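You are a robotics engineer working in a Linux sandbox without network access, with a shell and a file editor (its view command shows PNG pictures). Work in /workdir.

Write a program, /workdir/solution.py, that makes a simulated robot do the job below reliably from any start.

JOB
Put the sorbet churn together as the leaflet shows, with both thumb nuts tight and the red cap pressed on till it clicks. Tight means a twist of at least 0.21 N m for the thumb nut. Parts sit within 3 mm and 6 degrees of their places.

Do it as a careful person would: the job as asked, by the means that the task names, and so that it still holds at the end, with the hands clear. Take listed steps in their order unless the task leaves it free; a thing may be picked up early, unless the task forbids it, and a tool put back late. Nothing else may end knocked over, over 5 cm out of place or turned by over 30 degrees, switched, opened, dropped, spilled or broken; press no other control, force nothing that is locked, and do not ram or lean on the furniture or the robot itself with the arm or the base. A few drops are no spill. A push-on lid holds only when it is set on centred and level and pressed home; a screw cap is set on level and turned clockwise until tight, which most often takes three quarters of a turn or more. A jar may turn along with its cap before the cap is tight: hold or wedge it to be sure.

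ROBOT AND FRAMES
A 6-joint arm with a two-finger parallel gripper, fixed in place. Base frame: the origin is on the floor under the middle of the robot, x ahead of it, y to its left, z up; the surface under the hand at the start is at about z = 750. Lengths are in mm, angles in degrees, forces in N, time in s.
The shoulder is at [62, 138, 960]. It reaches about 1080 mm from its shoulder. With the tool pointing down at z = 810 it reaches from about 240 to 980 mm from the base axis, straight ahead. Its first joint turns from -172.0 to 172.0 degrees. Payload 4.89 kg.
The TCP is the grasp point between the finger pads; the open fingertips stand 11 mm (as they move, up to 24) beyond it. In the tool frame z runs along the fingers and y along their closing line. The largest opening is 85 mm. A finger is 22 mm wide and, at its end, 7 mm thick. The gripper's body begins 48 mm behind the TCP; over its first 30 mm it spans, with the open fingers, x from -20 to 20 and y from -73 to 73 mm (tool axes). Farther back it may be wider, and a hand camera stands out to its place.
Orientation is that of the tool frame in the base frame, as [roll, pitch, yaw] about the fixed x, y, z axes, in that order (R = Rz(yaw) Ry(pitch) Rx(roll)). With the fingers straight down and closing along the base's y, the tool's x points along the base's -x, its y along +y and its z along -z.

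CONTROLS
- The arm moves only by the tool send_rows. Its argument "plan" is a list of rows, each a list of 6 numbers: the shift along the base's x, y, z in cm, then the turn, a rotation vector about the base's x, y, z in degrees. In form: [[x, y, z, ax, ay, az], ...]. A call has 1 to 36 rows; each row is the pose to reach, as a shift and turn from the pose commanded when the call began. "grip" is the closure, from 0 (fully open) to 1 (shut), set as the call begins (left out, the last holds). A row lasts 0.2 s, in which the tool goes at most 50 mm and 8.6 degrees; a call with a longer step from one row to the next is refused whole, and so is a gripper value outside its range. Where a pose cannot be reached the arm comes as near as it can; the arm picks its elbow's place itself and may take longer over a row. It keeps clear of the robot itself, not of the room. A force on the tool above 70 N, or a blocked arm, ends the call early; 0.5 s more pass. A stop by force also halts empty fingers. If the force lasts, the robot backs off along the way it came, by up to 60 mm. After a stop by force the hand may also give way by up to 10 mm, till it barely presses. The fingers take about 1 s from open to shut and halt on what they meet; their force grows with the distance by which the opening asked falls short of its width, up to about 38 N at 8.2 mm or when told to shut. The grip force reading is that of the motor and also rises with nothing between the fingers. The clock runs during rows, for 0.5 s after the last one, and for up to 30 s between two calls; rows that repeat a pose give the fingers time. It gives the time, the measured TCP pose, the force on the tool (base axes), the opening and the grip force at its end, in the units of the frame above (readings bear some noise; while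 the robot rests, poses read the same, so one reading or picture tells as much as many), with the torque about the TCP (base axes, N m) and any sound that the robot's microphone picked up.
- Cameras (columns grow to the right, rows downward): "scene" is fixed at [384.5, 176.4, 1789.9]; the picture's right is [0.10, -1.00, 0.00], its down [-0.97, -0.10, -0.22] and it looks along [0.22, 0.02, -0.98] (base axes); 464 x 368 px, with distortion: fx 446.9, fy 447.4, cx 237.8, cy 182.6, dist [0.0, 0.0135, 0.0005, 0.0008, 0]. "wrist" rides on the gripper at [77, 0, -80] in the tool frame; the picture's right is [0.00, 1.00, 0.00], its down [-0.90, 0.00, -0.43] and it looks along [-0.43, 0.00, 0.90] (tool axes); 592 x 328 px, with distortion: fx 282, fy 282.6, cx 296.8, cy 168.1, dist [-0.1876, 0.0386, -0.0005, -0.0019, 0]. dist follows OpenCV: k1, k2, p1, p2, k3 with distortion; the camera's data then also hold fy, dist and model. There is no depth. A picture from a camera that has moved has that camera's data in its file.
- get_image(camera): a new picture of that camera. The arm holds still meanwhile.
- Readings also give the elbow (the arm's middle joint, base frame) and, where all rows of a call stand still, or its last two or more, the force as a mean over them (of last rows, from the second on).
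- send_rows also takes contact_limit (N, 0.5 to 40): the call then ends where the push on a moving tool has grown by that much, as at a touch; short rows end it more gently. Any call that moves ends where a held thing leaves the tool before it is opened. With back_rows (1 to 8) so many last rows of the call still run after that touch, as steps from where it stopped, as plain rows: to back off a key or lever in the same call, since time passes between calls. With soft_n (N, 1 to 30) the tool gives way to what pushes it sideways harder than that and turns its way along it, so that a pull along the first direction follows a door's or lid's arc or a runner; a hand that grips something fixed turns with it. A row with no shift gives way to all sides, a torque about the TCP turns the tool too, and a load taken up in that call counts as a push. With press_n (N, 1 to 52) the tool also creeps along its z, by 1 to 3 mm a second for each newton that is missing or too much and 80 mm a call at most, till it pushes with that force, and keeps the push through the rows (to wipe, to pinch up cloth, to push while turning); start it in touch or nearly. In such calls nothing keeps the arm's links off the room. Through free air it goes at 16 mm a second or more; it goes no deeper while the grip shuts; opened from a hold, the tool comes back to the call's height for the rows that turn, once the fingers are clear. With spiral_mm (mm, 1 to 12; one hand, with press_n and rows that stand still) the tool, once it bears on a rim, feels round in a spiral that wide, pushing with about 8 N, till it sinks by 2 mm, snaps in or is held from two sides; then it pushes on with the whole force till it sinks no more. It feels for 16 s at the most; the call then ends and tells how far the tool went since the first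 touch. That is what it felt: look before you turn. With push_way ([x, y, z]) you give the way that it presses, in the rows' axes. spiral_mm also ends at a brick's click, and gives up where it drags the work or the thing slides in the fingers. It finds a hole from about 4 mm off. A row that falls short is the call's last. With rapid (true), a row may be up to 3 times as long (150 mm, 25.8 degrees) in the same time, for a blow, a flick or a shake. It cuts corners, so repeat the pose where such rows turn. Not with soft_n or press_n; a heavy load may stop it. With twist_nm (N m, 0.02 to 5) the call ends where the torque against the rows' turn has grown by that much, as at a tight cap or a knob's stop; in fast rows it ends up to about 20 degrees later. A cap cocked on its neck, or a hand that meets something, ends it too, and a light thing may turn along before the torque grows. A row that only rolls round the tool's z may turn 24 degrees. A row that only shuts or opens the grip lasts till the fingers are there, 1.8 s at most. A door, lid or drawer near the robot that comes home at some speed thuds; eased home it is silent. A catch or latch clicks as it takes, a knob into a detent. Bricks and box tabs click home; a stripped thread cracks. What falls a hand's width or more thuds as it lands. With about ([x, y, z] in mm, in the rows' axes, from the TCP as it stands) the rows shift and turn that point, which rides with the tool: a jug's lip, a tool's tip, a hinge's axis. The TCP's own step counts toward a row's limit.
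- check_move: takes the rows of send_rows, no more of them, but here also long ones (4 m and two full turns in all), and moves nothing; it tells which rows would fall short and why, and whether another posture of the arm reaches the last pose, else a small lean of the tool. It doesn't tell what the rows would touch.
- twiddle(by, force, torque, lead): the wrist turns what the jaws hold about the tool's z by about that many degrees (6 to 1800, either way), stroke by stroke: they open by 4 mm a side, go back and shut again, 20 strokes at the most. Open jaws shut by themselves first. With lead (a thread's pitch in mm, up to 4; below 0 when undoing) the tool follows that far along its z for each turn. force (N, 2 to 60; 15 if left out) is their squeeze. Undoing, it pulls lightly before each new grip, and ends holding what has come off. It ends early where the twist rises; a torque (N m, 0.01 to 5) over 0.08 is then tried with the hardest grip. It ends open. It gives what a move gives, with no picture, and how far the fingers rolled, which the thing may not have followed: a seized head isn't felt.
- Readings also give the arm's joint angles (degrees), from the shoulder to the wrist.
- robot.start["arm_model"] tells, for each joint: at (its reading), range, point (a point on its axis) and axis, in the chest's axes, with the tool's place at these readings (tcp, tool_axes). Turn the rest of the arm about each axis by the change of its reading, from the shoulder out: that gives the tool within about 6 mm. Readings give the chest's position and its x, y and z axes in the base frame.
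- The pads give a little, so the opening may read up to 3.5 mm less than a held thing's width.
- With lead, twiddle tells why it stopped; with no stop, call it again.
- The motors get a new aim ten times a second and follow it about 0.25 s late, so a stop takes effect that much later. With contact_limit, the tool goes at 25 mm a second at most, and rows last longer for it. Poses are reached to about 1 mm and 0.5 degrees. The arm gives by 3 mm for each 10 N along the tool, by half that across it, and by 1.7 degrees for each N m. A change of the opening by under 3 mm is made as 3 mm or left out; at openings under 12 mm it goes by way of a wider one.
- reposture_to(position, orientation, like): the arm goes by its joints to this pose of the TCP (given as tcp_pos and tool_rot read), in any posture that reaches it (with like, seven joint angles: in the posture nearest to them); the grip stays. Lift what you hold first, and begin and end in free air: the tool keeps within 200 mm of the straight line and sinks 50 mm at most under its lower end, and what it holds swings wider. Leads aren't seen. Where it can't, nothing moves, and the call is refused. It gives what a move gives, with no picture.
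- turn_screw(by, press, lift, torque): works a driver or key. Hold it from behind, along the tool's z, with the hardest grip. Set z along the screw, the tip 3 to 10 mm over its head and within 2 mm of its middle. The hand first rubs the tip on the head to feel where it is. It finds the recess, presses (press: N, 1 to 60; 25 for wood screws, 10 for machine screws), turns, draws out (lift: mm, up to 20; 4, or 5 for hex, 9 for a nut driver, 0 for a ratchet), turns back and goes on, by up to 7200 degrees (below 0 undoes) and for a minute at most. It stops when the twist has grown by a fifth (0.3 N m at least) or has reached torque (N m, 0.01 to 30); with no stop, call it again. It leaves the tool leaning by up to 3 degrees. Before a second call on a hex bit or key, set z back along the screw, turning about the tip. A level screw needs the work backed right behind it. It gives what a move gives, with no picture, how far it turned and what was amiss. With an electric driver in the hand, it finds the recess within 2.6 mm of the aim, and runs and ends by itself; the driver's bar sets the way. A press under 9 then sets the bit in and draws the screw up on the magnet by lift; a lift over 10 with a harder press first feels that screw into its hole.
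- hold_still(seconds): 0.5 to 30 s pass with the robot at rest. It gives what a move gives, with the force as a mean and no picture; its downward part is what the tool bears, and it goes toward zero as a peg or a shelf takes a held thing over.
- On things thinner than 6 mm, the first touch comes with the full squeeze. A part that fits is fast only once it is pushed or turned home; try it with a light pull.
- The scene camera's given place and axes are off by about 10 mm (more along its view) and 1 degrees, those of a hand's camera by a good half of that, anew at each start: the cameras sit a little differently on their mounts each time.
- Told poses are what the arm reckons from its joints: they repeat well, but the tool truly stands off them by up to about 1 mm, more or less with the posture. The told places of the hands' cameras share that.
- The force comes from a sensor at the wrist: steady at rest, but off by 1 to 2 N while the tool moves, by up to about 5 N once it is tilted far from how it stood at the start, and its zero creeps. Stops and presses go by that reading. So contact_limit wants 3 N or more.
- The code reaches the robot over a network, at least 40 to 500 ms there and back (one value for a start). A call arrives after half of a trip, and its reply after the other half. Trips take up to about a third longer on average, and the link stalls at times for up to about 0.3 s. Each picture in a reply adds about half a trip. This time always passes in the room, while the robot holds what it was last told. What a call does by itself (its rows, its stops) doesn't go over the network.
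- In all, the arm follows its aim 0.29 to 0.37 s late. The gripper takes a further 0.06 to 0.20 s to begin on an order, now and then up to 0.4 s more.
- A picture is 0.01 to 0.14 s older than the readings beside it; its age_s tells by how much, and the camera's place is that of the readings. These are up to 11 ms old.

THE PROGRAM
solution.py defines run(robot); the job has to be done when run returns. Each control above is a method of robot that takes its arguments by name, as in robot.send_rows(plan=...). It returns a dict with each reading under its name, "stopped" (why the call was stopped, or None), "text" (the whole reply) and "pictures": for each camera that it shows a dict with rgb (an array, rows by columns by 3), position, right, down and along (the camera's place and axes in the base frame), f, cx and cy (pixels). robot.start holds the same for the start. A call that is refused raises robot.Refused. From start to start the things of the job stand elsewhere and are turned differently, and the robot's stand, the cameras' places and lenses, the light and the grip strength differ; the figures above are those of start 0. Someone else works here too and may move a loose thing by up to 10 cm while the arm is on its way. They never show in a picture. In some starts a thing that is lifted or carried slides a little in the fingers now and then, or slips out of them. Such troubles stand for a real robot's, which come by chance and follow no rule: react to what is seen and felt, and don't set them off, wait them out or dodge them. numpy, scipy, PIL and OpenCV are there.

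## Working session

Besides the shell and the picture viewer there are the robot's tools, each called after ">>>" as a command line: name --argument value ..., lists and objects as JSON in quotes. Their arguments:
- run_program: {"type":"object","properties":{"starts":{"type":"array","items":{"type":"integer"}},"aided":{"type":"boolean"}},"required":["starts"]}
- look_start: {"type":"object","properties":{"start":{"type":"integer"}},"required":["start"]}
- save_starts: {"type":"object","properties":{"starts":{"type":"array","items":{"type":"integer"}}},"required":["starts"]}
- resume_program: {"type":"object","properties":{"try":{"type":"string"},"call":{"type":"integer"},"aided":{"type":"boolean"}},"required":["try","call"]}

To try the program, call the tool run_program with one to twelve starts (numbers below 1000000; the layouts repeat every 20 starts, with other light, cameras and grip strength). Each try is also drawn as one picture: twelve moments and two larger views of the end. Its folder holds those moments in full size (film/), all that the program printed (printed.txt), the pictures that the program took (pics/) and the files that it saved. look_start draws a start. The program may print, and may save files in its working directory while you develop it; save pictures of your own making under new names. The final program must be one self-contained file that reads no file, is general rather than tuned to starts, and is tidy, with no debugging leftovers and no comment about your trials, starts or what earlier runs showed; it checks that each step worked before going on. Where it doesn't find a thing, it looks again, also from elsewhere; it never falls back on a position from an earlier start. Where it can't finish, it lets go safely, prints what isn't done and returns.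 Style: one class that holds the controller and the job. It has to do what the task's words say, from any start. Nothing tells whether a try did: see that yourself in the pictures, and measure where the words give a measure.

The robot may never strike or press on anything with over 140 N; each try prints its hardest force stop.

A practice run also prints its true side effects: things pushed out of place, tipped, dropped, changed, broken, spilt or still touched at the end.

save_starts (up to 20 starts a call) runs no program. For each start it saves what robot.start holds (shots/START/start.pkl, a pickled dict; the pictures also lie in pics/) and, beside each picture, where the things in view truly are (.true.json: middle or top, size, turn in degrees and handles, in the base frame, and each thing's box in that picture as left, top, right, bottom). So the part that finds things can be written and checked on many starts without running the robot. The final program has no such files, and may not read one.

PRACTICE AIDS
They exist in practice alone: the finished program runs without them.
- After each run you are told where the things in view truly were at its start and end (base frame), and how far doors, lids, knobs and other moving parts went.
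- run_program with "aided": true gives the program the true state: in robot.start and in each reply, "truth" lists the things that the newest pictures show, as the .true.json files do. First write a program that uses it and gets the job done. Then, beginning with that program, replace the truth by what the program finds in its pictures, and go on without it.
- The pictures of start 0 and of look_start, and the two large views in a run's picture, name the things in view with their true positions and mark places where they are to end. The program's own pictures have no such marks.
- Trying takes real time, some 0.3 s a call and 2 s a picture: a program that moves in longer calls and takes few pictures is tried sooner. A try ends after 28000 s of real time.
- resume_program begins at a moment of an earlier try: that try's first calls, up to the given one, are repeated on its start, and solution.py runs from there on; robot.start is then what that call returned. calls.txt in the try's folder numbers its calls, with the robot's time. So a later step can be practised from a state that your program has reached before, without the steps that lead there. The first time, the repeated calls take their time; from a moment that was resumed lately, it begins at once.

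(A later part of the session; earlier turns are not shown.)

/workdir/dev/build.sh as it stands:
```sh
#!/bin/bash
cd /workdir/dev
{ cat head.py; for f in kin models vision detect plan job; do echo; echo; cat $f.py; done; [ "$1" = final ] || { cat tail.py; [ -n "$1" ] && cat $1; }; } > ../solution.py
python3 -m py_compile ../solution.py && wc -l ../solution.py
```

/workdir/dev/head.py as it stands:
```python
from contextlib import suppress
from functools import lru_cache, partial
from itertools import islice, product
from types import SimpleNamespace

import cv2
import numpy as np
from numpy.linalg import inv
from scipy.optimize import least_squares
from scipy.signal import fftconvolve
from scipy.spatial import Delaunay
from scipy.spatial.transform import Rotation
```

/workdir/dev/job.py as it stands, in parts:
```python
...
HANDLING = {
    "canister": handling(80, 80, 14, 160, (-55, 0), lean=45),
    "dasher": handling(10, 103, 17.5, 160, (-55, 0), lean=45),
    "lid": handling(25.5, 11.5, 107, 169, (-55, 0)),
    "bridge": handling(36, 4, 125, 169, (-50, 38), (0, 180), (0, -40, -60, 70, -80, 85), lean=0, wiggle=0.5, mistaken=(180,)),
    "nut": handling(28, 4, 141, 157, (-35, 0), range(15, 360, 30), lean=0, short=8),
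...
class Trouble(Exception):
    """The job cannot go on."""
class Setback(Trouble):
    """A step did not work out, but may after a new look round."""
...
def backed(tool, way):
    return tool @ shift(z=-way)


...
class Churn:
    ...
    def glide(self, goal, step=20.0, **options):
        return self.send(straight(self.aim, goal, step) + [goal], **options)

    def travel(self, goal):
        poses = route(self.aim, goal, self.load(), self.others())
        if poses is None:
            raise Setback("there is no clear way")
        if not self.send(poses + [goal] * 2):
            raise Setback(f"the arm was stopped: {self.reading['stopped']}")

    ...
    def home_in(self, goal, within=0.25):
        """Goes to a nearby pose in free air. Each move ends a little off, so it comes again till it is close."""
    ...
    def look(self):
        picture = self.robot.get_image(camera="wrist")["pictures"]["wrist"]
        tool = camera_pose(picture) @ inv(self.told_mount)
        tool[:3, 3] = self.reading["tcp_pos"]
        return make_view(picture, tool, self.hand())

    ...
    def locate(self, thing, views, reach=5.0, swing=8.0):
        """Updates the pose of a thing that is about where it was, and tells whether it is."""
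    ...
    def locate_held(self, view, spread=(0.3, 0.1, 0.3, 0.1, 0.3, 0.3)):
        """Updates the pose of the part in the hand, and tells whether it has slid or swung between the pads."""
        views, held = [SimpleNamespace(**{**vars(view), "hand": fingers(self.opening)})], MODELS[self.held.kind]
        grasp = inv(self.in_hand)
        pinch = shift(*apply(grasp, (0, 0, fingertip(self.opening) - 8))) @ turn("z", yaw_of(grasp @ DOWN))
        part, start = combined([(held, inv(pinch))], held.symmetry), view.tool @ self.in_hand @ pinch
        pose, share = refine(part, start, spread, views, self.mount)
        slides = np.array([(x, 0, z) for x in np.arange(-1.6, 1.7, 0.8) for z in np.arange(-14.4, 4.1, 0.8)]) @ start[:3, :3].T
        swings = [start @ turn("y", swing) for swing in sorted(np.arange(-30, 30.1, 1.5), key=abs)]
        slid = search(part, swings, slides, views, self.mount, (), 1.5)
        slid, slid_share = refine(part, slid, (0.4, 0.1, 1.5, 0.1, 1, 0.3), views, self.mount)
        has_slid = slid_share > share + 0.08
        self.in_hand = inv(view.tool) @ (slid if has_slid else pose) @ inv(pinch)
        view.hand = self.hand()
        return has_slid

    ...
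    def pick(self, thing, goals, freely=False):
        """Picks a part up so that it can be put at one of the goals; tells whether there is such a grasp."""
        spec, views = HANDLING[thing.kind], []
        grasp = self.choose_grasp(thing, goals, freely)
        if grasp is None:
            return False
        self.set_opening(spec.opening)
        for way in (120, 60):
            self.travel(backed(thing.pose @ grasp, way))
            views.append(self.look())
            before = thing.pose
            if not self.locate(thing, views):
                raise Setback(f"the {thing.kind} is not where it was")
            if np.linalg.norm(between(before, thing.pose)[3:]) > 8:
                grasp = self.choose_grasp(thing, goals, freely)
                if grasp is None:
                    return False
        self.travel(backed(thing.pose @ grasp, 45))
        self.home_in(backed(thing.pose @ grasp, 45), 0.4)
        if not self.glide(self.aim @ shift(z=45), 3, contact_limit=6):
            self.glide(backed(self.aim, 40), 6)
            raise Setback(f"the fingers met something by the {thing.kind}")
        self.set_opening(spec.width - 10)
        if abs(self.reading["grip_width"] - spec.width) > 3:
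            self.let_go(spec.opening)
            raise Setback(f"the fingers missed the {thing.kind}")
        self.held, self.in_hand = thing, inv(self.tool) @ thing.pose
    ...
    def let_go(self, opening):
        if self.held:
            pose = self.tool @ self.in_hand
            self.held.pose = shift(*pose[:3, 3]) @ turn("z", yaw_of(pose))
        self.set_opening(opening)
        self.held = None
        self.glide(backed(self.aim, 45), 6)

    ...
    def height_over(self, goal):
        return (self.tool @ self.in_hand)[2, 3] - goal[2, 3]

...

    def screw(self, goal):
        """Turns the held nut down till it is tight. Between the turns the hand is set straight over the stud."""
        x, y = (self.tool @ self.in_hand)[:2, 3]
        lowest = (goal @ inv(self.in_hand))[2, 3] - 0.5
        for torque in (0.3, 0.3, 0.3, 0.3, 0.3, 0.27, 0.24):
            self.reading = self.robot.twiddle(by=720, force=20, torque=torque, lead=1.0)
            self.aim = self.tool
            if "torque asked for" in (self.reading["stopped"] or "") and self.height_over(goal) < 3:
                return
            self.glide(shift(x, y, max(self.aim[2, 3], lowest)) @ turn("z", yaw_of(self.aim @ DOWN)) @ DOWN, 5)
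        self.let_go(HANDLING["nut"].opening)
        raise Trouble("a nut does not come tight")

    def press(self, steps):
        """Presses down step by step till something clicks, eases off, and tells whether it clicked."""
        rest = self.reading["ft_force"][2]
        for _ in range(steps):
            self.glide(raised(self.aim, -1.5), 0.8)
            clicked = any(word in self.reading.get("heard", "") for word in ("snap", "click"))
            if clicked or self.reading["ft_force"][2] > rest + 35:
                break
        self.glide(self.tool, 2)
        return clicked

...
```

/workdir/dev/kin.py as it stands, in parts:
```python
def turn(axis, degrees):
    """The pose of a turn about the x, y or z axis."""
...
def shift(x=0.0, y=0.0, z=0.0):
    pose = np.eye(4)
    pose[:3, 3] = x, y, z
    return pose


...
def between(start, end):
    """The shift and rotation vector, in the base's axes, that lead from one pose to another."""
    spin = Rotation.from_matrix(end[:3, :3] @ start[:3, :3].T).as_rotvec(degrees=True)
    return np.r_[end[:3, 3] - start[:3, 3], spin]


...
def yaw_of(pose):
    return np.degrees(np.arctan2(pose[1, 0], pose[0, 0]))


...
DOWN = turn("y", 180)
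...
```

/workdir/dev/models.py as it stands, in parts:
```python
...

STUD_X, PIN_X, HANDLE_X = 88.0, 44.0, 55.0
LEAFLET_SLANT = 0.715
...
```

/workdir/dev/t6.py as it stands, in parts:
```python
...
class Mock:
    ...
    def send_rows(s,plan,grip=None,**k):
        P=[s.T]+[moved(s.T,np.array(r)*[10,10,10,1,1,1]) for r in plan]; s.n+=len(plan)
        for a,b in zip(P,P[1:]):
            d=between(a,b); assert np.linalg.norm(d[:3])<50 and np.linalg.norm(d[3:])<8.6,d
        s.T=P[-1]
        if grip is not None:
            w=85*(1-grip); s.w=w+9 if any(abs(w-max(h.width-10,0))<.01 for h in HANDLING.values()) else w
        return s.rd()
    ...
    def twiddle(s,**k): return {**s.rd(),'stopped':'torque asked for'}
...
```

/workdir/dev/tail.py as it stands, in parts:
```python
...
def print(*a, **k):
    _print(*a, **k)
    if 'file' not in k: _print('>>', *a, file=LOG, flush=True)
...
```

>>> run_program --starts '[16,0,2,5,19,8]'

```text
start 16: the program ran to its end; ended at 832 s after 240 calls; force stops 0; side effects: none; picture: runs/016_start16/film.png
truly, at the start (base frame, mm): churn pail middle [719.0, 273.0, 828.0], turned -88.0 degrees; churn canister middle [886.0, 438.0, 800.0], turned -158.0 degrees; churn dasher middle [701.0, 459.0, 825.0], turned 40.0 degrees; canister lid middle [558.0, 519.0, 762.0], turned -94.0 degrees; gear bridge middle [567.0, 336.0, 773.0], turned -112.0 degrees; large gear middle [649.0, 15.0, 760.0], turned -4.0 degrees; small gear middle [824.0, 60.0, 778.0], turned 174.0 degrees; churn crank middle [529.0, -42.0, 772.0], turned -59.0 degrees; thumb nut middle [523.0, 173.0, 758.0], turned 60.0 degrees; thumb nut middle [605.0, 168.0, 758.0], turned 11.0 degrees; shaft cap middle [752.0, -77.0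, 757.0], turned -104.0 degrees
truly, at the end (base frame, mm): churn pail middle [719.0, 274.0, 828.0], turned -87.0 degrees; churn canister middle [719.0, 274.0, 814.0], turned -63.0 degrees; churn dasher middle [719.0, 274.0, 843.0], turned 3.0 degrees; canister lid middle [720.0, 274.0, 869.0], turned -103.0 degrees; gear bridge middle [720.0, 275.0, 898.0], turned -87.0 degrees; large gear middle [649.0, 15.0, 760.0], turned -4.0 degrees; small gear middle [824.0, 60.0, 778.0], turned 174.0 degrees; churn crank middle [529.0, -42.0, 772.0], turned -59.0 degrees; thumb nut middle [523.0, 173.0, 758.0], turned 60.0 degrees; thumb nut middle [715.0, 362.0, 899.0], turned 47.0 degrees; shaft cap middle [752.0, -77.0, 757.0], turned -104.0 degrees
Trying again: the canister has slipped out of the fingers.
Not done: a nut does not come tight. Not fitted: large gear, crank, cap, nut, nut, small gear.

start 0: the program ran to its end; ended at 682 s after 232 calls; force stops 0; side effects: none; picture: runs/016_start0/film.png
truly, at the start (base frame, mm): churn pail middle [718.0, 169.0, 828.0], turned -103.0 degrees; churn canister middle [870.0, 458.0, 800.0], turned 85.0 degrees; churn dasher middle [755.0, 528.0, 825.0], turned -158.0 degrees; canister lid middle [673.0, 366.0, 762.0], turned 34.0 degrees; gear bridge middle [574.0, 157.0, 773.0], turned -92.0 degrees; large gear middle [682.0, -49.0, 760.0], turned 3.0 degrees; small gear middle [789.0, -105.0, 778.0], turned -37.0 degrees; churn crank middle [592.0, -31.0, 772.0], turned 3.0 degrees; thumb nut middle [537.0, 357.0, 758.0], turned -152.0 degrees; thumb nut middle [576.0, -120.0, 758.0], turned -70.0 degrees; shaft cap middle [516.0, 202.0, 757.0], turned 96.0 degrees
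truly, at the end (base frame, mm): churn pail middle [718.0, 170.0, 828.0], turned -103.0 degrees; churn canister middle [719.0, 170.0, 814.0], turned -153.0 degrees; churn dasher middle [718.0, 170.0, 843.0], turned -103.0 degrees; canister lid middle [719.0, 170.0, 869.0], turned 21.0 degrees; gear bridge middle [718.0, 169.0, 898.0], turned 77.0 degrees; large gear middle [682.0, -49.0, 760.0], turned 3.0 degrees; small gear middle [789.0, -105.0, 778.0], turned -37.0 degrees; churn crank middle [592.0, -31.0, 772.0], turned 3.0 degrees; thumb nut middle [738.0, 256.0, 899.0], turned -143.0 degrees; thumb nut middle [576.0, -120.0, 758.0], turned -70.0 degrees; shaft cap middle [516.0, 202.0, 757.0], turned 96.0 degrees
Trying again: the fingers met something by the bridge.
Not done: a nut does not come tight. Not fitted: large gear, crank, cap, nut, nut, small gear.

start 2: the program ran to its end; ended at 813 s after 266 calls; force stops 0; side effects: none; picture: runs/016_start2/film.png
truly, at the start (base frame, mm): churn pail middle [767.0, 278.0, 828.0], turned -90.0 degrees; churn canister middle [779.0, 437.0, 800.0], turned 175.0 degrees; churn dasher middle [907.0, 502.0, 825.0], turned 65.0 degrees; canister lid middle [629.0, 497.0, 762.0], turned -101.0 degrees; gear bridge middle [652.0, 289.0, 773.0], turned -89.0 degrees; large gear middle [709.0, 46.0, 760.0], turned -68.0 degrees; small gear middle [883.0, 363.0, 778.0], turned -36.0 degrees; churn crank middle [600.0, 42.0, 772.0], turned -51.0 degrees; thumb nut middle [595.0, 153.0, 758.0], turned -51.0 degrees; thumb nut middle [684.0, -65.0, 758.0], turned -82.0 degrees; shaft cap middle [802.0, -1.0, 757.0], turned -61.0 degrees
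truly, at the end (base frame, mm): churn pail middle [767.0, 279.0, 828.0], turned -89.0 degrees; churn canister middle [767.0, 279.0, 814.0], turned 147.0 degrees; churn dasher middle [767.0, 278.0, 843.0], turned 91.0 degrees; canister lid middle [767.0, 279.0, 869.0], turned -116.0 degrees; gear bridge middle [768.0, 279.0, 898.0], turned -89.0 degrees; large gear middle [770.0, 66.0, 760.0], turned -69.0 degrees; small gear middle [883.0, 363.0, 778.0], turned -36.0 degrees; churn crank middle [600.0, 42.0, 772.0], turned -51.0 degrees; thumb nut middle [766.0, 367.0, 899.0], turned -11.0 degrees; thumb nut middle [684.0, -65.0, 758.0], turned -82.0 degrees; shaft cap middle [802.0, -1.0, 757.0], turned -61.0 degrees
Not done: a nut does not come tight. Not fitted: large gear, crank, cap, nut, nut, small gear.

start 5: the program ran to its end; ended at 790 s after 264 calls; force stops 0; side effects: none; picture: runs/016_start5/film.png
truly, at the start (base frame, mm): churn pail middle [625.0, 310.0, 828.0], turned -90.0 degrees; churn canister middle [624.0, 499.0, 800.0], turned -78.0 degrees; churn dasher middle [769.0, 633.0, 825.0], turned 61.0 degrees; canister lid middle [490.0, 595.0, 762.0], turned 19.0 degrees; gear bridge middle [489.0, 366.0, 773.0], turned -79.0 degrees; large gear middle [479.0, 97.0, 760.0], turned -167.0 degrees; small gear middle [658.0, 149.0, 778.0], turned -5.0 degrees; churn crank middle [690.0, 50.0, 772.0], turned -89.0 degrees; thumb nut middle [571.0, 119.0, 758.0], turned 159.0 degrees; thumb nut middle [488.0, 186.0, 758.0], turned -104.0 degrees; shaft cap middle [579.0, 65.0, 757.0], turned 72.0 degrees; leaflet middle [852.0, 162.0, 883.0], turned -87.0 degrees
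truly, at the end (base frame, mm): churn pail middle [625.0, 310.0, 828.0], turned -90.0 degrees; churn canister middle [626.0, 311.0, 814.0], turned -92.0 degrees; churn dasher middle [625.0, 311.0, 843.0], turned -179.0 degrees; canister lid middle [625.0, 312.0, 869.0], turned -10.0 degrees; gear bridge middle [625.0, 310.0, 898.0], turned -90.0 degrees; large gear middle [479.0, 97.0, 760.0], turned -167.0 degrees; small gear middle [658.0, 149.0, 778.0], turned -5.0 degrees; churn crank middle [690.0, 50.0, 772.0], turned -89.0 degrees; thumb nut middle [625.0, 398.0, 899.0], turned 102.0 degrees; thumb nut middle [488.0, 186.0, 758.0], turned -104.0 degrees; shaft cap middle [579.0, 65.0, 757.0], turned 72.0 degrees; leaflet middle [852.0, 162.0, 883.0], turned -87.0 degrees
Trying again: the fingers missed the nut.
Not done: a nut does not come tight. Not fitted: large gear, crank, cap, nut, nut, small gear.

start 19: the program ran to its end; ended at 974 s after 295 calls; force stops 0; side effects: none; picture: runs/016_start19/film.png
truly, at the start (base frame, mm): churn pail middle [665.0, 251.0, 828.0], turned -93.0 degrees; churn canister middle [815.0, 414.0, 800.0], turned -30.0 degrees; churn dasher middle [768.0, 539.0, 825.0], turned 111.0 degrees; canister lid middle [508.0, 411.0, 762.0], turned 156.0 degrees; gear bridge middle [530.0, 211.0, 773.0], turned -99.0 degrees; large gear middle [708.0, 91.0, 760.0], turned 17.0 degrees; small gear middle [624.0, 29.0, 778.0], turned 177.0 degrees; churn crank middle [442.0, -41.0, 772.0], turned 93.0 degrees; thumb nut middle [599.0, 115.0, 758.0], turned -5.0 degrees; thumb nut middle [565.0, -15.0, 758.0], turned 97.0 degrees; shaft cap middle [579.0, -57.0, 757.0], turned -79.0 degrees
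truly, at the end (base frame, mm): churn pail middle [664.0, 251.0, 828.0], turned -92.0 degrees; churn canister middle [664.0, 252.0, 814.0], turned -32.0 degrees; churn dasher middle [665.0, 252.0, 843.0], turned 177.0 degrees; canister lid middle [665.0, 252.0, 869.0], turned 139.0 degrees; gear bridge middle [664.0, 252.0, 898.0], turned -92.0 degrees; large gear middle [711.0, 142.0, 760.0], turned 12.0 degrees; small gear middle [624.0, 29.0, 778.0], turned 177.0 degrees; churn crank middle [442.0, -41.0, 772.0], turned 93.0 degrees; thumb nut middle [668.0, 339.0, 899.0], turned 48.0 degrees; thumb nut middle [660.0, 163.0, 899.0], turned -138.0 degrees; shaft cap middle [579.0, -57.0, 757.0], turned -79.0 degrees
Not done: a nut does not come tight. Not fitted: large gear, crank, cap, nut, small gear.

start 8: the program ran to its end; ended at 1121 s after 412 calls; force stops 0; side effects: none; picture: runs/016_start8/film.png
truly, at the start (base frame, mm): churn pail middle [804.0, 375.0, 828.0], turned -84.0 degrees; churn canister middle [898.0, 554.0, 800.0], turned -120.0 degrees; churn dasher middle [771.0, 666.0, 825.0], turned -80.0 degrees; canister lid middle [637.0, 606.0, 762.0], turned -96.0 degrees; gear bridge middle [613.0, 315.0, 773.0], turned 100.0 degrees; large gear middle [810.0, 187.0, 760.0], turned -83.0 degrees; small gear middle [711.0, 136.0, 778.0], turned -15.0 degrees; churn crank middle [592.0, 111.0, 772.0], turned -96.0 degrees; thumb nut middle [679.0, 484.0, 758.0], turned 62.0 degrees; thumb nut middle [844.0, 10.0, 758.0], turned 37.0 degrees; shaft cap middle [880.0, 233.0, 757.0], turned 12.0 degrees
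truly, at the end (base frame, mm): churn pail middle [804.0, 375.0, 828.0], turned -83.0 degrees; churn canister middle [804.0, 374.0, 814.0], turned 127.0 degrees; canister lid middle [805.0, 375.0, 869.0], turned -106.0 degrees; gear bridge middle [804.0, 375.0, 898.0], turned 97.0 degrees; large gear middle [804.0, 375.0, 901.0], turned 7.0 degrees; small gear middle [799.0, 419.0, 919.0], turned -84.0 degrees; churn crank middle [796.0, 446.0, 949.0], turned 96.0 degrees; thumb nut middle [794.0, 462.0, 899.0], turned 107.0 degrees; thumb nut middle [814.0, 287.0, 899.0], turned 114.0 degrees; shaft cap middle [804.0, 375.0, 918.0], turned 48.0 degrees
Trying again: the lid has slipped out of the fingers.
The churn is put together.
```

```bash
cd /workdir/dev; for s in 16 0 2 19 8; do echo "-- $s"; grep -E "HEIGHT nut|twiddle" ../runs/016_start$s/log.txt | sed -E "s/ t[0-9.]+ twiddle \{'by': 720, 'force': 20, 'torque'://; s/, 'lead': 1.0\}//; s/ F=[^ ]*//; s/mean force: \[[^]]*\] \| //; s/fingers rolled/rolled/" | cut -c1-210; done
```

```text
-- 16
HEIGHT nut -0.2,-0.1,6.0,0.0,0.1,0.2
#223 0.3 p=714.8,361.1,924.0 r=179.8,0.2,77.1 T=-0.01,0.06,-0.03 w=42.0 rolled: 720.0 | strokes: 5
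#225 0.3 p=714.6,361.8,923.2 r=179.4,0.5,77.1 T=-0.01,0.04,-0.02 w=42.0 rolled: 720.0 | strokes: 5
#227 0.3 p=714.3,361.7,923.0 r=179.4,0.3,77.2 T=-0.04,0.10,-0.03 w=42.0 rolled: 720.0 | strokes: 5
#229 0.3 p=715.0,361.5,922.8 r=179.9,-0.2,125.7 T=0.02,0.09,-0.01 w=42.5 rolled: 478.0 | strokes: 7
#231 0.3 p=715.0,361.9,923.4 r=-180.0,0.0,-59.3 T=0.04,0.06,0.00 w=41.5 rolled: 537.0 | strokes: 7 | stopped: the twist at the wrist rose to the torque asked for
#233 0.27 p=715.0,362.1,923.8 r=179.9,0.2,-149.6 T=-0.03,0.12,-0.01 w=41.5 rolled: 265.0 | strokes: 4 | stopped: the twist at the wrist rose to the torque asked for
#235 0.24 p=715.0,362.4,923.8 r=179.9,0.3,-125.6 T=0.05,0.09,-0.01 w=40.8 rolled: 210.0 | strokes: 4 | stopped: the twist at the wrist rose to the torque asked for
-- 0
HEIGHT nut 0.2,0.1,5.6,-0.2,0.1,0.1
#215 0.3 p=738.7,254.9,923.8 r=-179.3,-0.1,61.8 T=0.16,0.01,0.00 w=42.0 rolled: 720.0 | strokes: 5
#217 0.3 p=738.0,254.7,923.1 r=-179.4,-0.3,61.8 T=-0.01,-0.08,0.01 w=41.5 rolled: 720.0 | strokes: 5
#219 0.3 p=738.0,254.4,922.8 r=-179.0,-0.3,61.8 T=0.04,-0.02,0.00 w=42.0 rolled: 720.0 | strokes: 5
#221 0.3 p=737.7,254.8,923.4 r=-179.6,-0.3,-86.5 T=0.10,-0.02,0.01 w=41.5 rolled: 25.0 | strokes: 2 | stopped: the twist at the wrist rose to the torque asked for
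#223 0.3 p=738.1,255.1,923.6 r=179.8,0.2,-89.7 T=0.06,-0.05,0.00 w=41.2 rolled: 0.0 | strokes: 2 | stopped: the twist at the wrist rose to the torque asked for
#225 0.27 p=737.5,254.1,923.8 r=179.7,0.2,-95.5 T=0.08,0.00,0.01 w=41.2 rolled: 0.0 | strokes: 2 | stopped: the twist at the wrist rose to the torque asked for
#227 0.24 p=737.8,254.6,924.1 r=179.9,-0.1,-96.8 T=0.06,-0.09,0.01 w=41.2 rolled: 0.0 | strokes: 2 | stopped: the twist at the wrist rose to the torque asked for
-- 2
HEIGHT nut 0.4,0.4,5.8,0.2,-0.1,-0.1
#249 0.3 p=766.1,366.4,923.0 r=179.7,0.4,75.6 T=-0.06,0.12,0.02 w=41.6 rolled: 720.0 | strokes: 5
#251 0.3 p=765.8,366.3,922.8 r=179.5,0.4,76.0 T=-0.07,0.07,-0.03 w=41.6 rolled: 720.0 | strokes: 5
#253 0.3 p=765.4,367.2,922.7 r=179.3,0.2,76.6 T=0.00,0.06,-0.02 w=41.6 rolled: 720.0 | strokes: 5
#255 0.3 p=766.7,367.5,923.4 r=179.9,-0.2,-131.4 T=-0.05,-0.01,-0.01 w=41.6 rolled: 8.0 | strokes: 2 | stopped: the twist at the wrist rose to the torque asked for
#257 0.3 p=766.4,367.3,923.7 r=180.0,-0.1,-142.8 T=0.02,0.00,0.00 w=41.2 rolled: 0.0 | strokes: 2 | stopped: the twist at the wrist rose to the torque asked for
#259 0.27 p=766.3,367.4,924.1 r=179.9,-0.1,-144.9 T=-0.07,0.05,-0.01 w=41.2 rolled: 0.0 | strokes: 2 | stopped: the twist at the wrist rose to the torque asked for
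#261 0.24 p=765.9,367.1,924.3 r=179.9,0.0,-146.0 T=-0.05,0.00,0.01 w=41.2 rolled: 0.0 | strokes: 2 | stopped: the twist at the wrist rose to the torque asked for
-- 19
HEIGHT nut -0.0,0.3,5.9,0.1,0.1,-0.2
#243 0.3 p=668.3,339.1,924.1 r=-180.0,0.0,71.5 T=-0.12,-0.03,0.02 w=42.1 rolled: 720.0 | strokes: 5
#245 0.3 p=668.9,339.6,922.9 r=-179.2,0.2,71.5 T=-0.10,-0.09,0.01 w=42.1 rolled: 720.0 | strokes: 5
#247 0.3 p=668.2,339.9,921.5 r=-179.5,0.1,71.6 T=-0.07,-0.01,0.00 w=42.1 rolled: 720.0 | strokes: 5
#249 0.3 p=668.1,339.6,921.3 r=-179.7,-0.4,-87.1 T=-0.09,-0.05,0.00 w=42.4 rolled: 26.0 | strokes: 2 | stopped: the twist at the wrist rose to the torque asked for
HEIGHT nut -0.1,-0.3,6.1,0.0,0.1,0.1
#278 0.3 p=660.8,164.1,924.9 r=-179.5,0.0,72.4 T=0.01,0.03,0.01 w=42.1 rolled: 720.0 | strokes: 5
#280 0.3 p=660.9,163.8,923.5 r=-179.5,0.3,72.8 T=-0.07,-0.02,0.02 w=42.1 rolled: 720.0 | strokes: 5
#282 0.3 p=660.6,163.6,922.3 r=-179.9,0.3,72.8 T=-0.03,0.06,0.00 w=42.1 rolled: 720.0 | strokes: 5
#284 0.3 p=660.4,163.8,922.8 r=179.8,-0.1,49.2 T=-0.13,0.01,0.00 w=42.1 rolled: 9.0 | strokes: 2 | stopped: the twist at the wrist rose to the torque asked for
#286 0.3 p=660.4,163.6,923.1 r=179.7,0.0,-148.1 T=0.01,-0.03,0.00 w=42.4 rolled: 0.0 | strokes: 2 | stopped: the twist at the wrist rose to the torque asked for
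#288 0.27 p=660.1,163.6,923.3 r=-179.9,0.1,-150.4 T=-0.12,0.02,0.02 w=41.3 rolled: 0.0 | strokes: 2 | stopped: the twist at the wrist rose to the torque asked for
#290 0.24 p=660.1,163.6,923.4 r=180.0,0.1,-152.7 T=-0.13,0.00,0.03 w=41.3 rolled: 0.0 | strokes: 2 | stopped: the twist at the wrist rose to the torque asked for
-- 8
HEIGHT nut -0.6,0.3,5.9,0.1,0.1,0.2
#229 0.3 p=795.0,461.8,923.9 r=179.6,-0.4,80.7 T=0.02,-0.08,0.00 w=42.2 rolled: 720.0 | strokes: 5
#231 0.3 p=794.5,461.3,921.0 r=179.3,0.2,81.2 T=-0.01,-0.06,-0.01 w=42.2 rolled: 720.0 | strokes: 5
#233 0.3 p=794.1,461.7,919.5 r=179.1,-0.4,81.2 T=0.08,-0.08,0.01 w=42.2 rolled: 720.0 | strokes: 5
#235 0.3 p=795.0,462.1,919.8 r=-179.9,-0.1,-147.0 T=0.06,-0.06,-0.02 w=42.5 rolled: 32.0 | strokes: 3 | stopped: the twist at the wrist rose to the torque asked for
HEIGHT nut 0.1,-0.1,6.0,0.1,-0.0,-0.0
#264 0.3 p=814.3,286.7,924.4 r=179.9,-0.5,81.3 T=0.01,-0.14,-0.01 w=42.2 rolled: 720.0 | strokes: 5
#266 0.3 p=814.1,286.1,922.5 r=-179.4,-0.4,81.4 T=0.07,-0.11,0.00 w=42.2 rolled: 720.0 | strokes: 5
#268 0.3 p=813.6,286.0,922.0 r=179.7,-0.1,81.5 T=0.03,-0.13,0.00 w=42.2 rolled: 720.0 | strokes: 5
#270 0.3 p=813.8,286.7,922.3 r=-179.9,0.0,99.4 T=0.05,-0.11,0.00 w=42.5 rolled: 26.0 | strokes: 2 | stopped: the twist at the wrist rose to the torque asked for
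```

```bash
cd /workdir/dev && for s in 16 8 0 5; do echo "-- $s"; ./lg 016_start$s '#1 ' 'XXX' 260 | grep -B5 "Trying again" ; done; grep -h SLID ../runs/016*/log.txt; for s in 16 0 2 5 19 8; do grep -A6 "check_seated" ../runs/016_start$s/log.txt | grep ^fit | awk '{printf "%s %s %s; ", $2, $(NF-1), $NF}' | sed 's/,-\?0.0,-\?0.0,/,/g'; echo; done
```

```text
-- 16
fit93 whole v[40] 885.8 438.0 840.5 -0.0 -0.2 -105.1 d=-0.1,0.1,0.3,-0.2,0.1,0.0 s=0.86
SLID canister -0.3 -0.2 -0.5 -0.2 0.1 -0.0
#41 6r[0,0,20.0]  p=885.7,436.9,865.1 r=179.8,-15.1,74.9 F=0.0,0.1,-1.9 T=-0.02,0.02,-0.03 w=79.9
== bring pail
#42 20r[-111.9,-161.5,161.0,0.5,0.1,107.4]  p=864.0,425.0,1003.8 r=179.7,-15.1,74.9 F=-0.1,0.2,-0.3 T=-0.05,0.01,-0.04 w=70.3 stopped in row 5: the held thing left the tool; the commanded pose is now the measured one
>> Trying again: the canister has slipped out of the fingers.
-- 8
fit111 whole v[115] 638.2 604.5 768.7 -0.0 -0.5 30.0 d=0.2,0,-0.5,0.3,-0.5,-0.0 s=0.76
SLID lid 0.3 0.1 -0.5 0.3 -0.5 -0.0
#116 6r[0,0,20.0]  p=638.1,604.4,805.7 r=179.9,0.2,-150.1 F=-0.3,-0.2,-0.7 T=0.04,-0.08,-0.04 w=25.8
== bring dasher
#117 17r[216.1,-254.1,169.1,0.1,0.4,-54.6]  p=641.7,607.3,962.8 r=179.9,0.2,-150.1 F=0.1,0.2,-0.5 T=-0.03,-0.03,0.01 w=15.0 stopped in row 5: the held thing left the tool; the commanded pose is now the measured one
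>> Trying again: the lid has slipped out of the fingers.
-- 0
#137 3r[0,0,-15.0]  p=570.9,97.9,822.6 r=-179.9,0,87.9 F=-0.8,-0.7,0.6 T=0.10,-0.10,0.03 w=50.4
#139 3r[0.2,-0.3,-0.1,0,0,-0.1]  p=570.8,97.4,822.6 r=-179.9,0,87.9 F=-1.1,-1.0,0.1 T=0.12,-0.15,0.02 w=50.4
#140 3r[0.2,0,0]  p=571.0,97.1,822.7 r=-179.9,0,87.9 F=-0.7,-0.1,0.5 T=0.01,-0.10,0.02 w=50.4
#141 16r[0.1,0,-45.0] cl6 p=571.6,97.2,785.7 r=179.9,0,87.9 F=-0.6,0.7,1.7 T=-0.05,-0.13,0.00 w=50.4 STOP15 changed by as much as was asked; the commanded pose now lies on the row's line, as far along as the tool got
#142 8r[-0.1,0,40.0]  p=571.2,98.0,825.4 r=-179.9,0,87.9 F=-0.9,0.1,0.6 T=-0.02,-0.12,0.00 w=50.4
>> Trying again: the fingers met something by the bridge.
-- 5
#182 16r[0,0,-45.0] cl6 p=570.9,118.5,778.5 r=180.0,0.1,-171.1 F=-0.7,-0.2,0.7 T=0.04,-0.10,0.02 w=42.2
#183 2r[0,0,0] {'grip': 0.79} p=570.9,118.5,778.5 r=180.0,0.1,-171.1 F=-0.6,-0.3,0.4 T=0.06,-0.09,0.03 w=18.1
== let_go
#185 2r[0,0,0] {'grip': 0.51} p=570.9,118.6,778.5 r=180.0,0.1,-171.1 F=-0.7,-0.1,0.4 T=0.02,-0.10,0.02 w=42.2
#187 9r[0,0,45.0]  p=570.4,118.1,823.3 r=180.0,0,-171.1 F=-0.7,-0.1,-0.4 T=0.01,-0.11,0.00 w=42.2
>> Trying again: the fingers missed the nut.
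SLID canister -0.2 -0.1 -0.6 -0.1 0.0 -0.0
SLID canister -0.3 -0.2 -0.5 -0.2 0.1 -0.0
SLID canister 0.1 -0.2 -0.6 -0.2 -0.0 0.0
SLID canister 0.0 1.0 -11.6 -0.1 -0.0 0.0
SLID dasher 0.2 -0.1 -1.1 -0.0 -0.1 0.1
SLID dasher -0.6 -0.0 -2.3 -0.0 0.2 0.2
SLID canister 0.2 -0.0 -0.4 -0.0 0.0 -0.0
SLID canister 0.4 0.8 -0.6 0.6 -0.3 -0.0
SLID lid 0.3 0.1 -0.5 0.3 -0.5 -0.0
SLID crank -0.2 -0.0 -0.2 0.7 1.6 -0.4
canister d=-0.1,-0.1,-0.3,0.0 s=0.93; dasher d=-0.5,0.3,-0.5,0.2 s=0.59; lid d=0.4,0.0,-0.1,0.0 s=0.78; bridge d=0.0,0.2,-0.5,-0.0 s=0.86; 
canister d=0.1,-0.1,0.1,0.0 s=0.94; dasher d=0.1,0.0,0.0,0.3 s=0.49; lid d=-0.1,0.0,0.2,0.0 s=0.77; bridge d=-0.3,0.0,-0.2,0.0 s=0.84; 
canister d=0.2,-0.2,0.5,0.0 s=0.83; dasher d=-0.4,0.4,0.0,-1.1 s=0.40; lid d=-0.1,-0.2,1.0,0.0 s=0.74; bridge d=-0.1,-0.2,0.0,-0.1 s=0.81; 
canister d=0.3,0.1,-0.1,0.0 s=0.90; dasher d=-0.3,0.1,0.1,0.5 s=0.42; lid d=0.1,-0.0,0.2,0.0 s=0.80; bridge d=-0.2,0.1,-0.2,0.0 s=0.85; 
canister d=0.3,-0.1,0.2,0.0 s=0.90; dasher d=0.4,0.2,0.0,-0.7 s=0.69; lid d=0.2,0.1,0.5,0.0 s=0.80; bridge d=-0.0,0.2,0.2,-0.0 s=0.83; nut d=0.2,-0.2,-0.1,0.1 s=0.65; 
canister d=0.4,-0.1,-0.1,0.0 s=0.90; dasher d=-0.4,-0.1,0.1,-0.1 s=0.49; lid d=0.5,-0.2,0.0,0.0 s=0.79; bridge d=0.0,-0.4,0.0,-0.0 s=0.83; nut d=-0.4,-0.3,-0.2,0.1 s=0.66; nut d=0.2,-0.1,0.2,0.1 s=0.57; large d=0.3,-0.1,0.0,0.1 s=0.75; cap d=0.2,0.1,0.6,0.0 s=0.78; small d=0.4,0.1,0.2,-0.4 s=0.72; crank d=-0.2,-0.1,0.5,-0.5 s=0.58; 
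```

```bash
cd /workdir/dev && grep -E "^fit[0-9]+ bridge|== pick bridge|look_again|set_down" ../runs/016_start0/log.txt | tail -17 | cut -c1-130; echo; grep -E "^fit[0-9]+ nut|== pick nut|look_again" ../runs/016_start5/log.txt | tail -19 | cut -c1-130; grep -E "^#(13[2-9]|14[01]) " ../runs/016_start0/log.txt | cut -c1-80;  grep -E "^#(17[2-9]|18[0-3]) " ../runs/016_start5/log.txt | cut -c1-80
```

```text
== pick bridge
== pick bridge
fit123 bridge v[134] 573.6 157.3 750.0 0.0 0.0 87.8 d=0.0,0.3,0.0,0.0,0.0,-0.1 s=0.88
fit124 bridge v[134] 573.6 157.3 750.0 0.0 0.0 -92.2 d=-0.0,0.0,0.0,0.0,0.0,-0.0 s=0.80
fit125 bridge v[134, 136] 573.6 157.3 750.0 0.0 0.0 87.8 d=-0.0,0.0,0.0,0.0,0.0,-0.0 s=0.49
fit126 bridge v[134, 136] 573.6 157.3 750.0 0.0 0.0 -92.2 d=-0.0,0.0,0.0,0.0,0.0,-0.0 s=0.45
== look_again bridge
fit127 bridge v[154, 156, 158] 577.7 153.1 750.0 0.0 0.0 83.2 d=2.1,-2.2,0.0,0.0,0.0,-3.3 s=0.13
fit142 bridge v[154, 156, 158] 584.2 107.6 750.0 0.0 0.0 -89.9 d=0.2,-0.4,0.0,0.0,0.0,-0.1 s=0.80
fit143 bridge v[154, 156, 158] 584.2 89.2 750.0 0.0 0.0 -89.9 d=0.2,1.2,0.0,0.0,0.0,-0.2 s=0.49
fit144 bridge v[154, 156, 158] 584.2 125.9 750.0 0.0 0.0 -89.9 d=0.2,-1.1,0.0,0.0,0.0,-0.1 s=0.47
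== pick bridge
fit145 bridge v[162] 584.2 107.1 750.0 0.0 0.0 -90.0 d=-0.0,-0.5,0.0,0.0,0.0,-0.1 s=0.83
fit146 bridge v[162] 584.2 107.1 750.0 0.0 0.0 90.0 d=0.0,-0.0,0.0,0.0,0.0,0.0 s=0.77
fit147 bridge v[162, 164] 584.0 107.0 750.0 0.0 0.0 -90.0 d=-0.2,-0.1,0.0,0.0,0.0,-0.0 s=0.83
fit148 bridge v[162, 164] 584.0 107.0 750.0 0.0 0.0 90.0 d=-0.0,0.0,0.0,0.0,0.0,-0.0 s=0.77
fit157 bridge v[190] 717.4 168.5 874.8 0.0 0.0 76.8 d=-0.3,0.0,-0.2,0.0,0.0,0.0 s=0.84

fit40 nut v[12, 14, 16] 486.9 185.0 750.0 0.0 0.0 25.6 d=-0.1,0.0,0.0,0.0,0.0,0.8 s=0.87
fit41 nut v[12, 14, 16] 331.8 79.3 750.0 0.0 0.0 16.8 d=-0.2,1.3,0.0,0.0,0.0,-0.1 s=0.09
fit42 nut v[12, 14, 16] 330.3 132.5 750.0 0.0 0.0 24.8 d=0.3,0.5,0.0,0.0,0.0,-0.0 s=0.13
== pick nut
fit136 nut v[176] 570.3 118.2 750.0 0.0 0.0 24.2 d=0.4,-0.0,0.0,0.0,0.0,-0.1 s=0.66
fit137 nut v[176, 178] 570.2 118.2 750.0 0.0 0.0 23.9 d=-0.1,-0.0,0.0,0.0,0.0,-0.3 s=0.74
== look_again nut
fit146 nut v[199, 201, 203] 570.2 118.3 750.0 0.0 0.0 23.9 d=-0.1,0.1,0.0,0.0,0.0,0.0 s=0.01
fit147 nut v[199, 201, 203] 487.2 185.4 750.0 0.0 0.0 26.0 d=0.3,0.3,0.0,0.0,0.0,0.4 s=0.85
fit152 nut v[199, 201, 203] 617.8 161.1 750.0 0.0 0.0 26.3 d=-0.2,0.1,0.0,0.0,0.0,1.5 s=0.81
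fit153 nut v[199, 201, 203] 331.5 78.5 750.0 0.0 0.0 12.4 d=-0.5,1.5,0.0,0.0,0.0,0.0 s=0.08
fit154 nut v[199, 201, 203] 330.3 132.1 750.0 0.0 0.0 -4.1 d=0.3,0.1,0.0,0.0,0.0,-0.1 s=0.13
== pick nut
== pick nut
fit155 nut v[207] 618.0 160.7 750.0 0.0 0.0 27.1 d=0.2,-0.4,0.0,0.0,0.0,0.8 s=0.77
fit156 nut v[207, 209] 618.1 160.7 750.0 0.0 0.0 28.6 d=0.1,-0.0,0.0,0.0,0.0,1.5 s=0.82
== pick nut
fit161 nut v[229] 599.2 125.6 750.0 0.0 0.0 -33.7 d=-0.3,0.4,0.0,0.0,0.0,0.1 s=0.76
fit162 nut v[229, 231] 599.1 125.5 750.0 0.0 0.0 -33.3 d=-0.1,-0.1,0.0,0.0,0.0,0.3 s=0.80
#132 t291.2 2r[0.0,0.0,0.0,0.0,0.0,0.0]  p=718.1,169.1,938.5 r=180.0,0.2,-178.1 
#133 t295.8 19r[-146.9,-72.2,-41.1,0.2,0.2,-94.0]  p=571.3,97.4,897.7 r=-179.9,0
#135 t297.8 4r[-0.1,0.3,-60.0,-0.0,-0.0,-0.1]  p=570.8,98.0,837.3 r=-179.9,0.0,8
#137 t300.0 3r[-0.0,0.0,-15.0,-0.0,0.0,-0.0]  p=570.9,97.9,822.6 r=-179.9,0.0,87
#138 t301.2 2r[0.0,0.0,0.0,0.0,0.0,0.0]  p=570.9,97.9,822.7 r=-179.9,0.0,87.9 F=
#139 t302.5 3r[0.2,-0.3,-0.1,-0.0,-0.0,-0.1]  p=570.8,97.4,822.6 r=-179.9,0.0,87
#140 t303.9 3r[0.2,-0.0,-0.0,-0.0,-0.0,-0.0]  p=571.0,97.1,822.7 r=-179.9,0.0,87
#141 t307.5 16r[0.1,-0.0,-45.0,0.0,0.0,0.0] {'contact_limit': 6} p=571.6,97.2,78
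#173 t374.7 2r[0.0,0.0,0.0,0.0,0.0,0.0] {'grip': 0.51} p=625.0,308.8,947.8 r=-18
#174 t375.9 2r[0.0,0.0,0.0,0.0,0.0,0.0]  p=625.0,308.8,947.8 r=-180.0,-0.2,-90.3
#175 t380.4 18r[-55.3,-190.7,-49.1,0.2,-0.1,-80.4]  p=569.7,118.4,898.0 r=180.0,
#177 t382.3 4r[0.4,-0.0,-60.0,-0.0,-0.0,-0.1]  p=569.7,118.5,838.6 r=180.0,0.0,-
#179 t384.1 3r[-0.1,-0.0,-15.0,0.0,0.0,-0.3]  p=569.6,118.4,823.2 r=180.0,0.0,-1
#180 t385.3 2r[0.0,0.0,0.0,0.0,0.0,0.0]  p=569.6,118.4,823.3 r=180.0,0.1,-171.1 
#181 t386.7 3r[0.3,-0.1,0.0,-0.0,0.0,0.0]  p=570.3,118.4,823.1 r=180.0,0.1,-171.
#182 t390.7 16r[-0.0,-0.0,-45.0,0.0,0.0,0.0] {'contact_limit': 6} p=570.9,118.5,
#183 t392.3 2r[0.0,0.0,0.0,0.0,0.0,0.0] {'grip': 0.79} p=570.9,118.5,778.5 r=180
```

```bash
cd /workdir/dev && python3 - <<'E'
s=open('job.py').read()
def rep(a,b,cnt=1):
    global s
    assert s.count(a)>=1,a
    s=s.replace(a,b,cnt)
def between_(a,b,new):
    global s
    i=s.index(a); j=s.index(b,i); s=s[:i]+new+s[j:]
between_('        for way in (120, 60):','            if np.linalg.norm(between(before','''        for way in (120, 45):
            self.travel(backed(thing.pose @ grasp, way))
            views.append(self.look())
            before = thing.pose
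            if not (self.locate(thing, views[-1:]) and self.locate(thing, views)):
                raise Setback(f"the {thing.kind} is not where it was")
''')
rep('''        self.travel(backed(thing.pose @ grasp, 45))
        self.home_in(''','''            if np.linalg.norm(between(self.aim, backed(thing.pose @ grasp, way))) > 10:
                self.travel(backed(thing.pose @ grasp, way))
        self.home_in(''')
rep('np.arange(-14.4, 4.1, 0.8)','np.arange(-24, 4.1, 0.8)')
between_('    def screw(','    def press(','''    def screw(self, goal):
        """Turns the held nut down till it is tight. Between the turns the hand is set straight over the stud."""
        x, y = (self.tool @ self.in_hand)[:2, 3]
        lowest, to_go = (goal @ inv(self.in_hand))[2, 3], self.height_over(goal)
        for torque in (0.3, 0.3, 0.3, 0.3, 0.3, 0.3, 0.27, 0.25):
            self.reading = self.robot.twiddle(by=720, force=20, torque=torque, lead=PITCH)
            self.aim = self.tool
            to_go -= PITCH * self.reading.get("fingers rolled", 0) / 360
            if "torque asked for" in (self.reading["stopped"] or "") and to_go < 2.5:
                return
            self.glide(shift(x, y, lowest + max(to_go - 1, 0)) @ turn("z", yaw_of(self.aim @ DOWN)) @ DOWN, 5)
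        self.let_go(HANDLING["nut"].opening)
        raise Trouble("a nut does not come tight")

''')
open('job.py','w').write(s)
m=open('models.py').read()
m=m.replace('STUD_X, PIN_X, HANDLE_X = 88.0, 44.0, 55.0','STUD_X, PIN_X, HANDLE_X, PITCH = 88.0, 44.0, 55.0, 1.0')
open('models.py','w').write(m)
E
cat > x3.py <<'E'

def _run(robot):
    def sweep(step, n):
        r = robot.send_rows(plan=[[0,0,0,0,0,0]]*2); z = r['ft_torque'][2]
        r = robot.send_rows(plan=[[0,0,0,0,0,0]]*2, grip=1.0)
        r = robot.send_rows(plan=[[0,0,0,0,0,0]]*5)
        out = []
        for k in range(n):
            r = robot.send_rows(plan=[[0,0,0,0,0,step/2]]+[[0,0,0,0,0,step]]*3)
            out.append(r['ft_torque'][2])
        print('zero', z, 'grip', r['grip_force'], out)
        r = robot.send_rows(plan=[[0,0,0,0,0,0]]*4, grip=0.5)
    sweep(-4, 10)
    for k in range(3):
        r = robot.twiddle(by=720, force=20, torque=0.3, lead=1.0); print(r['fingers rolled'], r['stopped'])
        if r['stopped']: break
    sweep(2, 24)
E
./build.sh x3.py
```

```text
1352 ../solution.py
```

>>> resume_program --try "013_start10" --call 184

```text
start 10: the program ran to its end; ended at 627 s after 43 calls; force stops 0; side effects: none; picture: runs/017_start10/film.png
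truly, at the start (base frame, mm): churn pail middle [725.0, 232.0, 828.0], turned -163.0 degrees; churn canister middle [769.0, 423.0, 800.0], turned 95.0 degrees; churn dasher middle [675.0, 560.0, 825.0], turned -34.0 degrees; canister lid middle [566.0, 400.0, 762.0], turned -166.0 degrees; gear bridge middle [532.0, 143.0, 773.0], turned -90.0 degrees; large gear middle [772.0, 63.0, 760.0], turned -105.0 degrees; small gear middle [676.0, 9.0, 778.0], turned 72.0 degrees; churn crank middle [803.0, -43.0, 772.0], turned 74.0 degrees; thumb nut middle [672.0, 393.0, 758.0], turned 140.0 degrees; thumb nut middle [711.0, -52.0, 758.0], turned 47.0 degrees; shaft cap middle [810.0, -128.0, 757.0], turned -146.0 degrees
truly, at the end (base frame, mm): churn pail middle [725.0, 232.0, 828.0], turned -162.0 degrees; churn canister middle [726.0, 233.0, 814.0], turned 82.0 degrees; churn dasher middle [726.0, 233.0, 843.0], turned -73.0 degrees; canister lid middle [725.0, 233.0, 869.0], turned 167.0 degrees; gear bridge middle [725.0, 232.0, 898.0], turned -163.0 degrees; small gear middle [676.0, 9.0, 778.0], turned 72.0 degrees; churn crank middle [803.0, -43.0, 772.0], turned 74.0 degrees; thumb nut middle [809.0, 259.0, 899.0], turned 141.0 degrees; thumb nut middle [711.0, -52.0, 758.0], turned 47.0 degrees; shaft cap middle [810.0, -128.0, 757.0], turned -146.0 degrees; leaflet middle [974.0, 73.0, 883.0], turned -88.0 degrees
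zero 0.03 grip 21.8 [0.05, 0.06, 0.06, 0.03, 0.05, 0.05, 0.05, 0.05, 0.04, 0.05]
676.0 the twist at the wrist rose to the torque asked for
zero 0.02 grip 21.9 [-0.19, -0.14, -0.11, -0.08, -0.17, -0.09, -0.07, -0.06, -0.03, -0.05, -0.03, -0.05, -0.03, -0.05, -0.05, -0.03, 0.0, -0.01, -0.01, 0.01, 0.01, -0.01, -0.01, 0.0]
```

```bash
cd /workdir/dev && ./build.sh && python3 t6.py 1 2
```

```text
1335 ../solution.py
1 ['setdown bridge'] 4 1706
2 ['setdown bridge'] 4 1714
```

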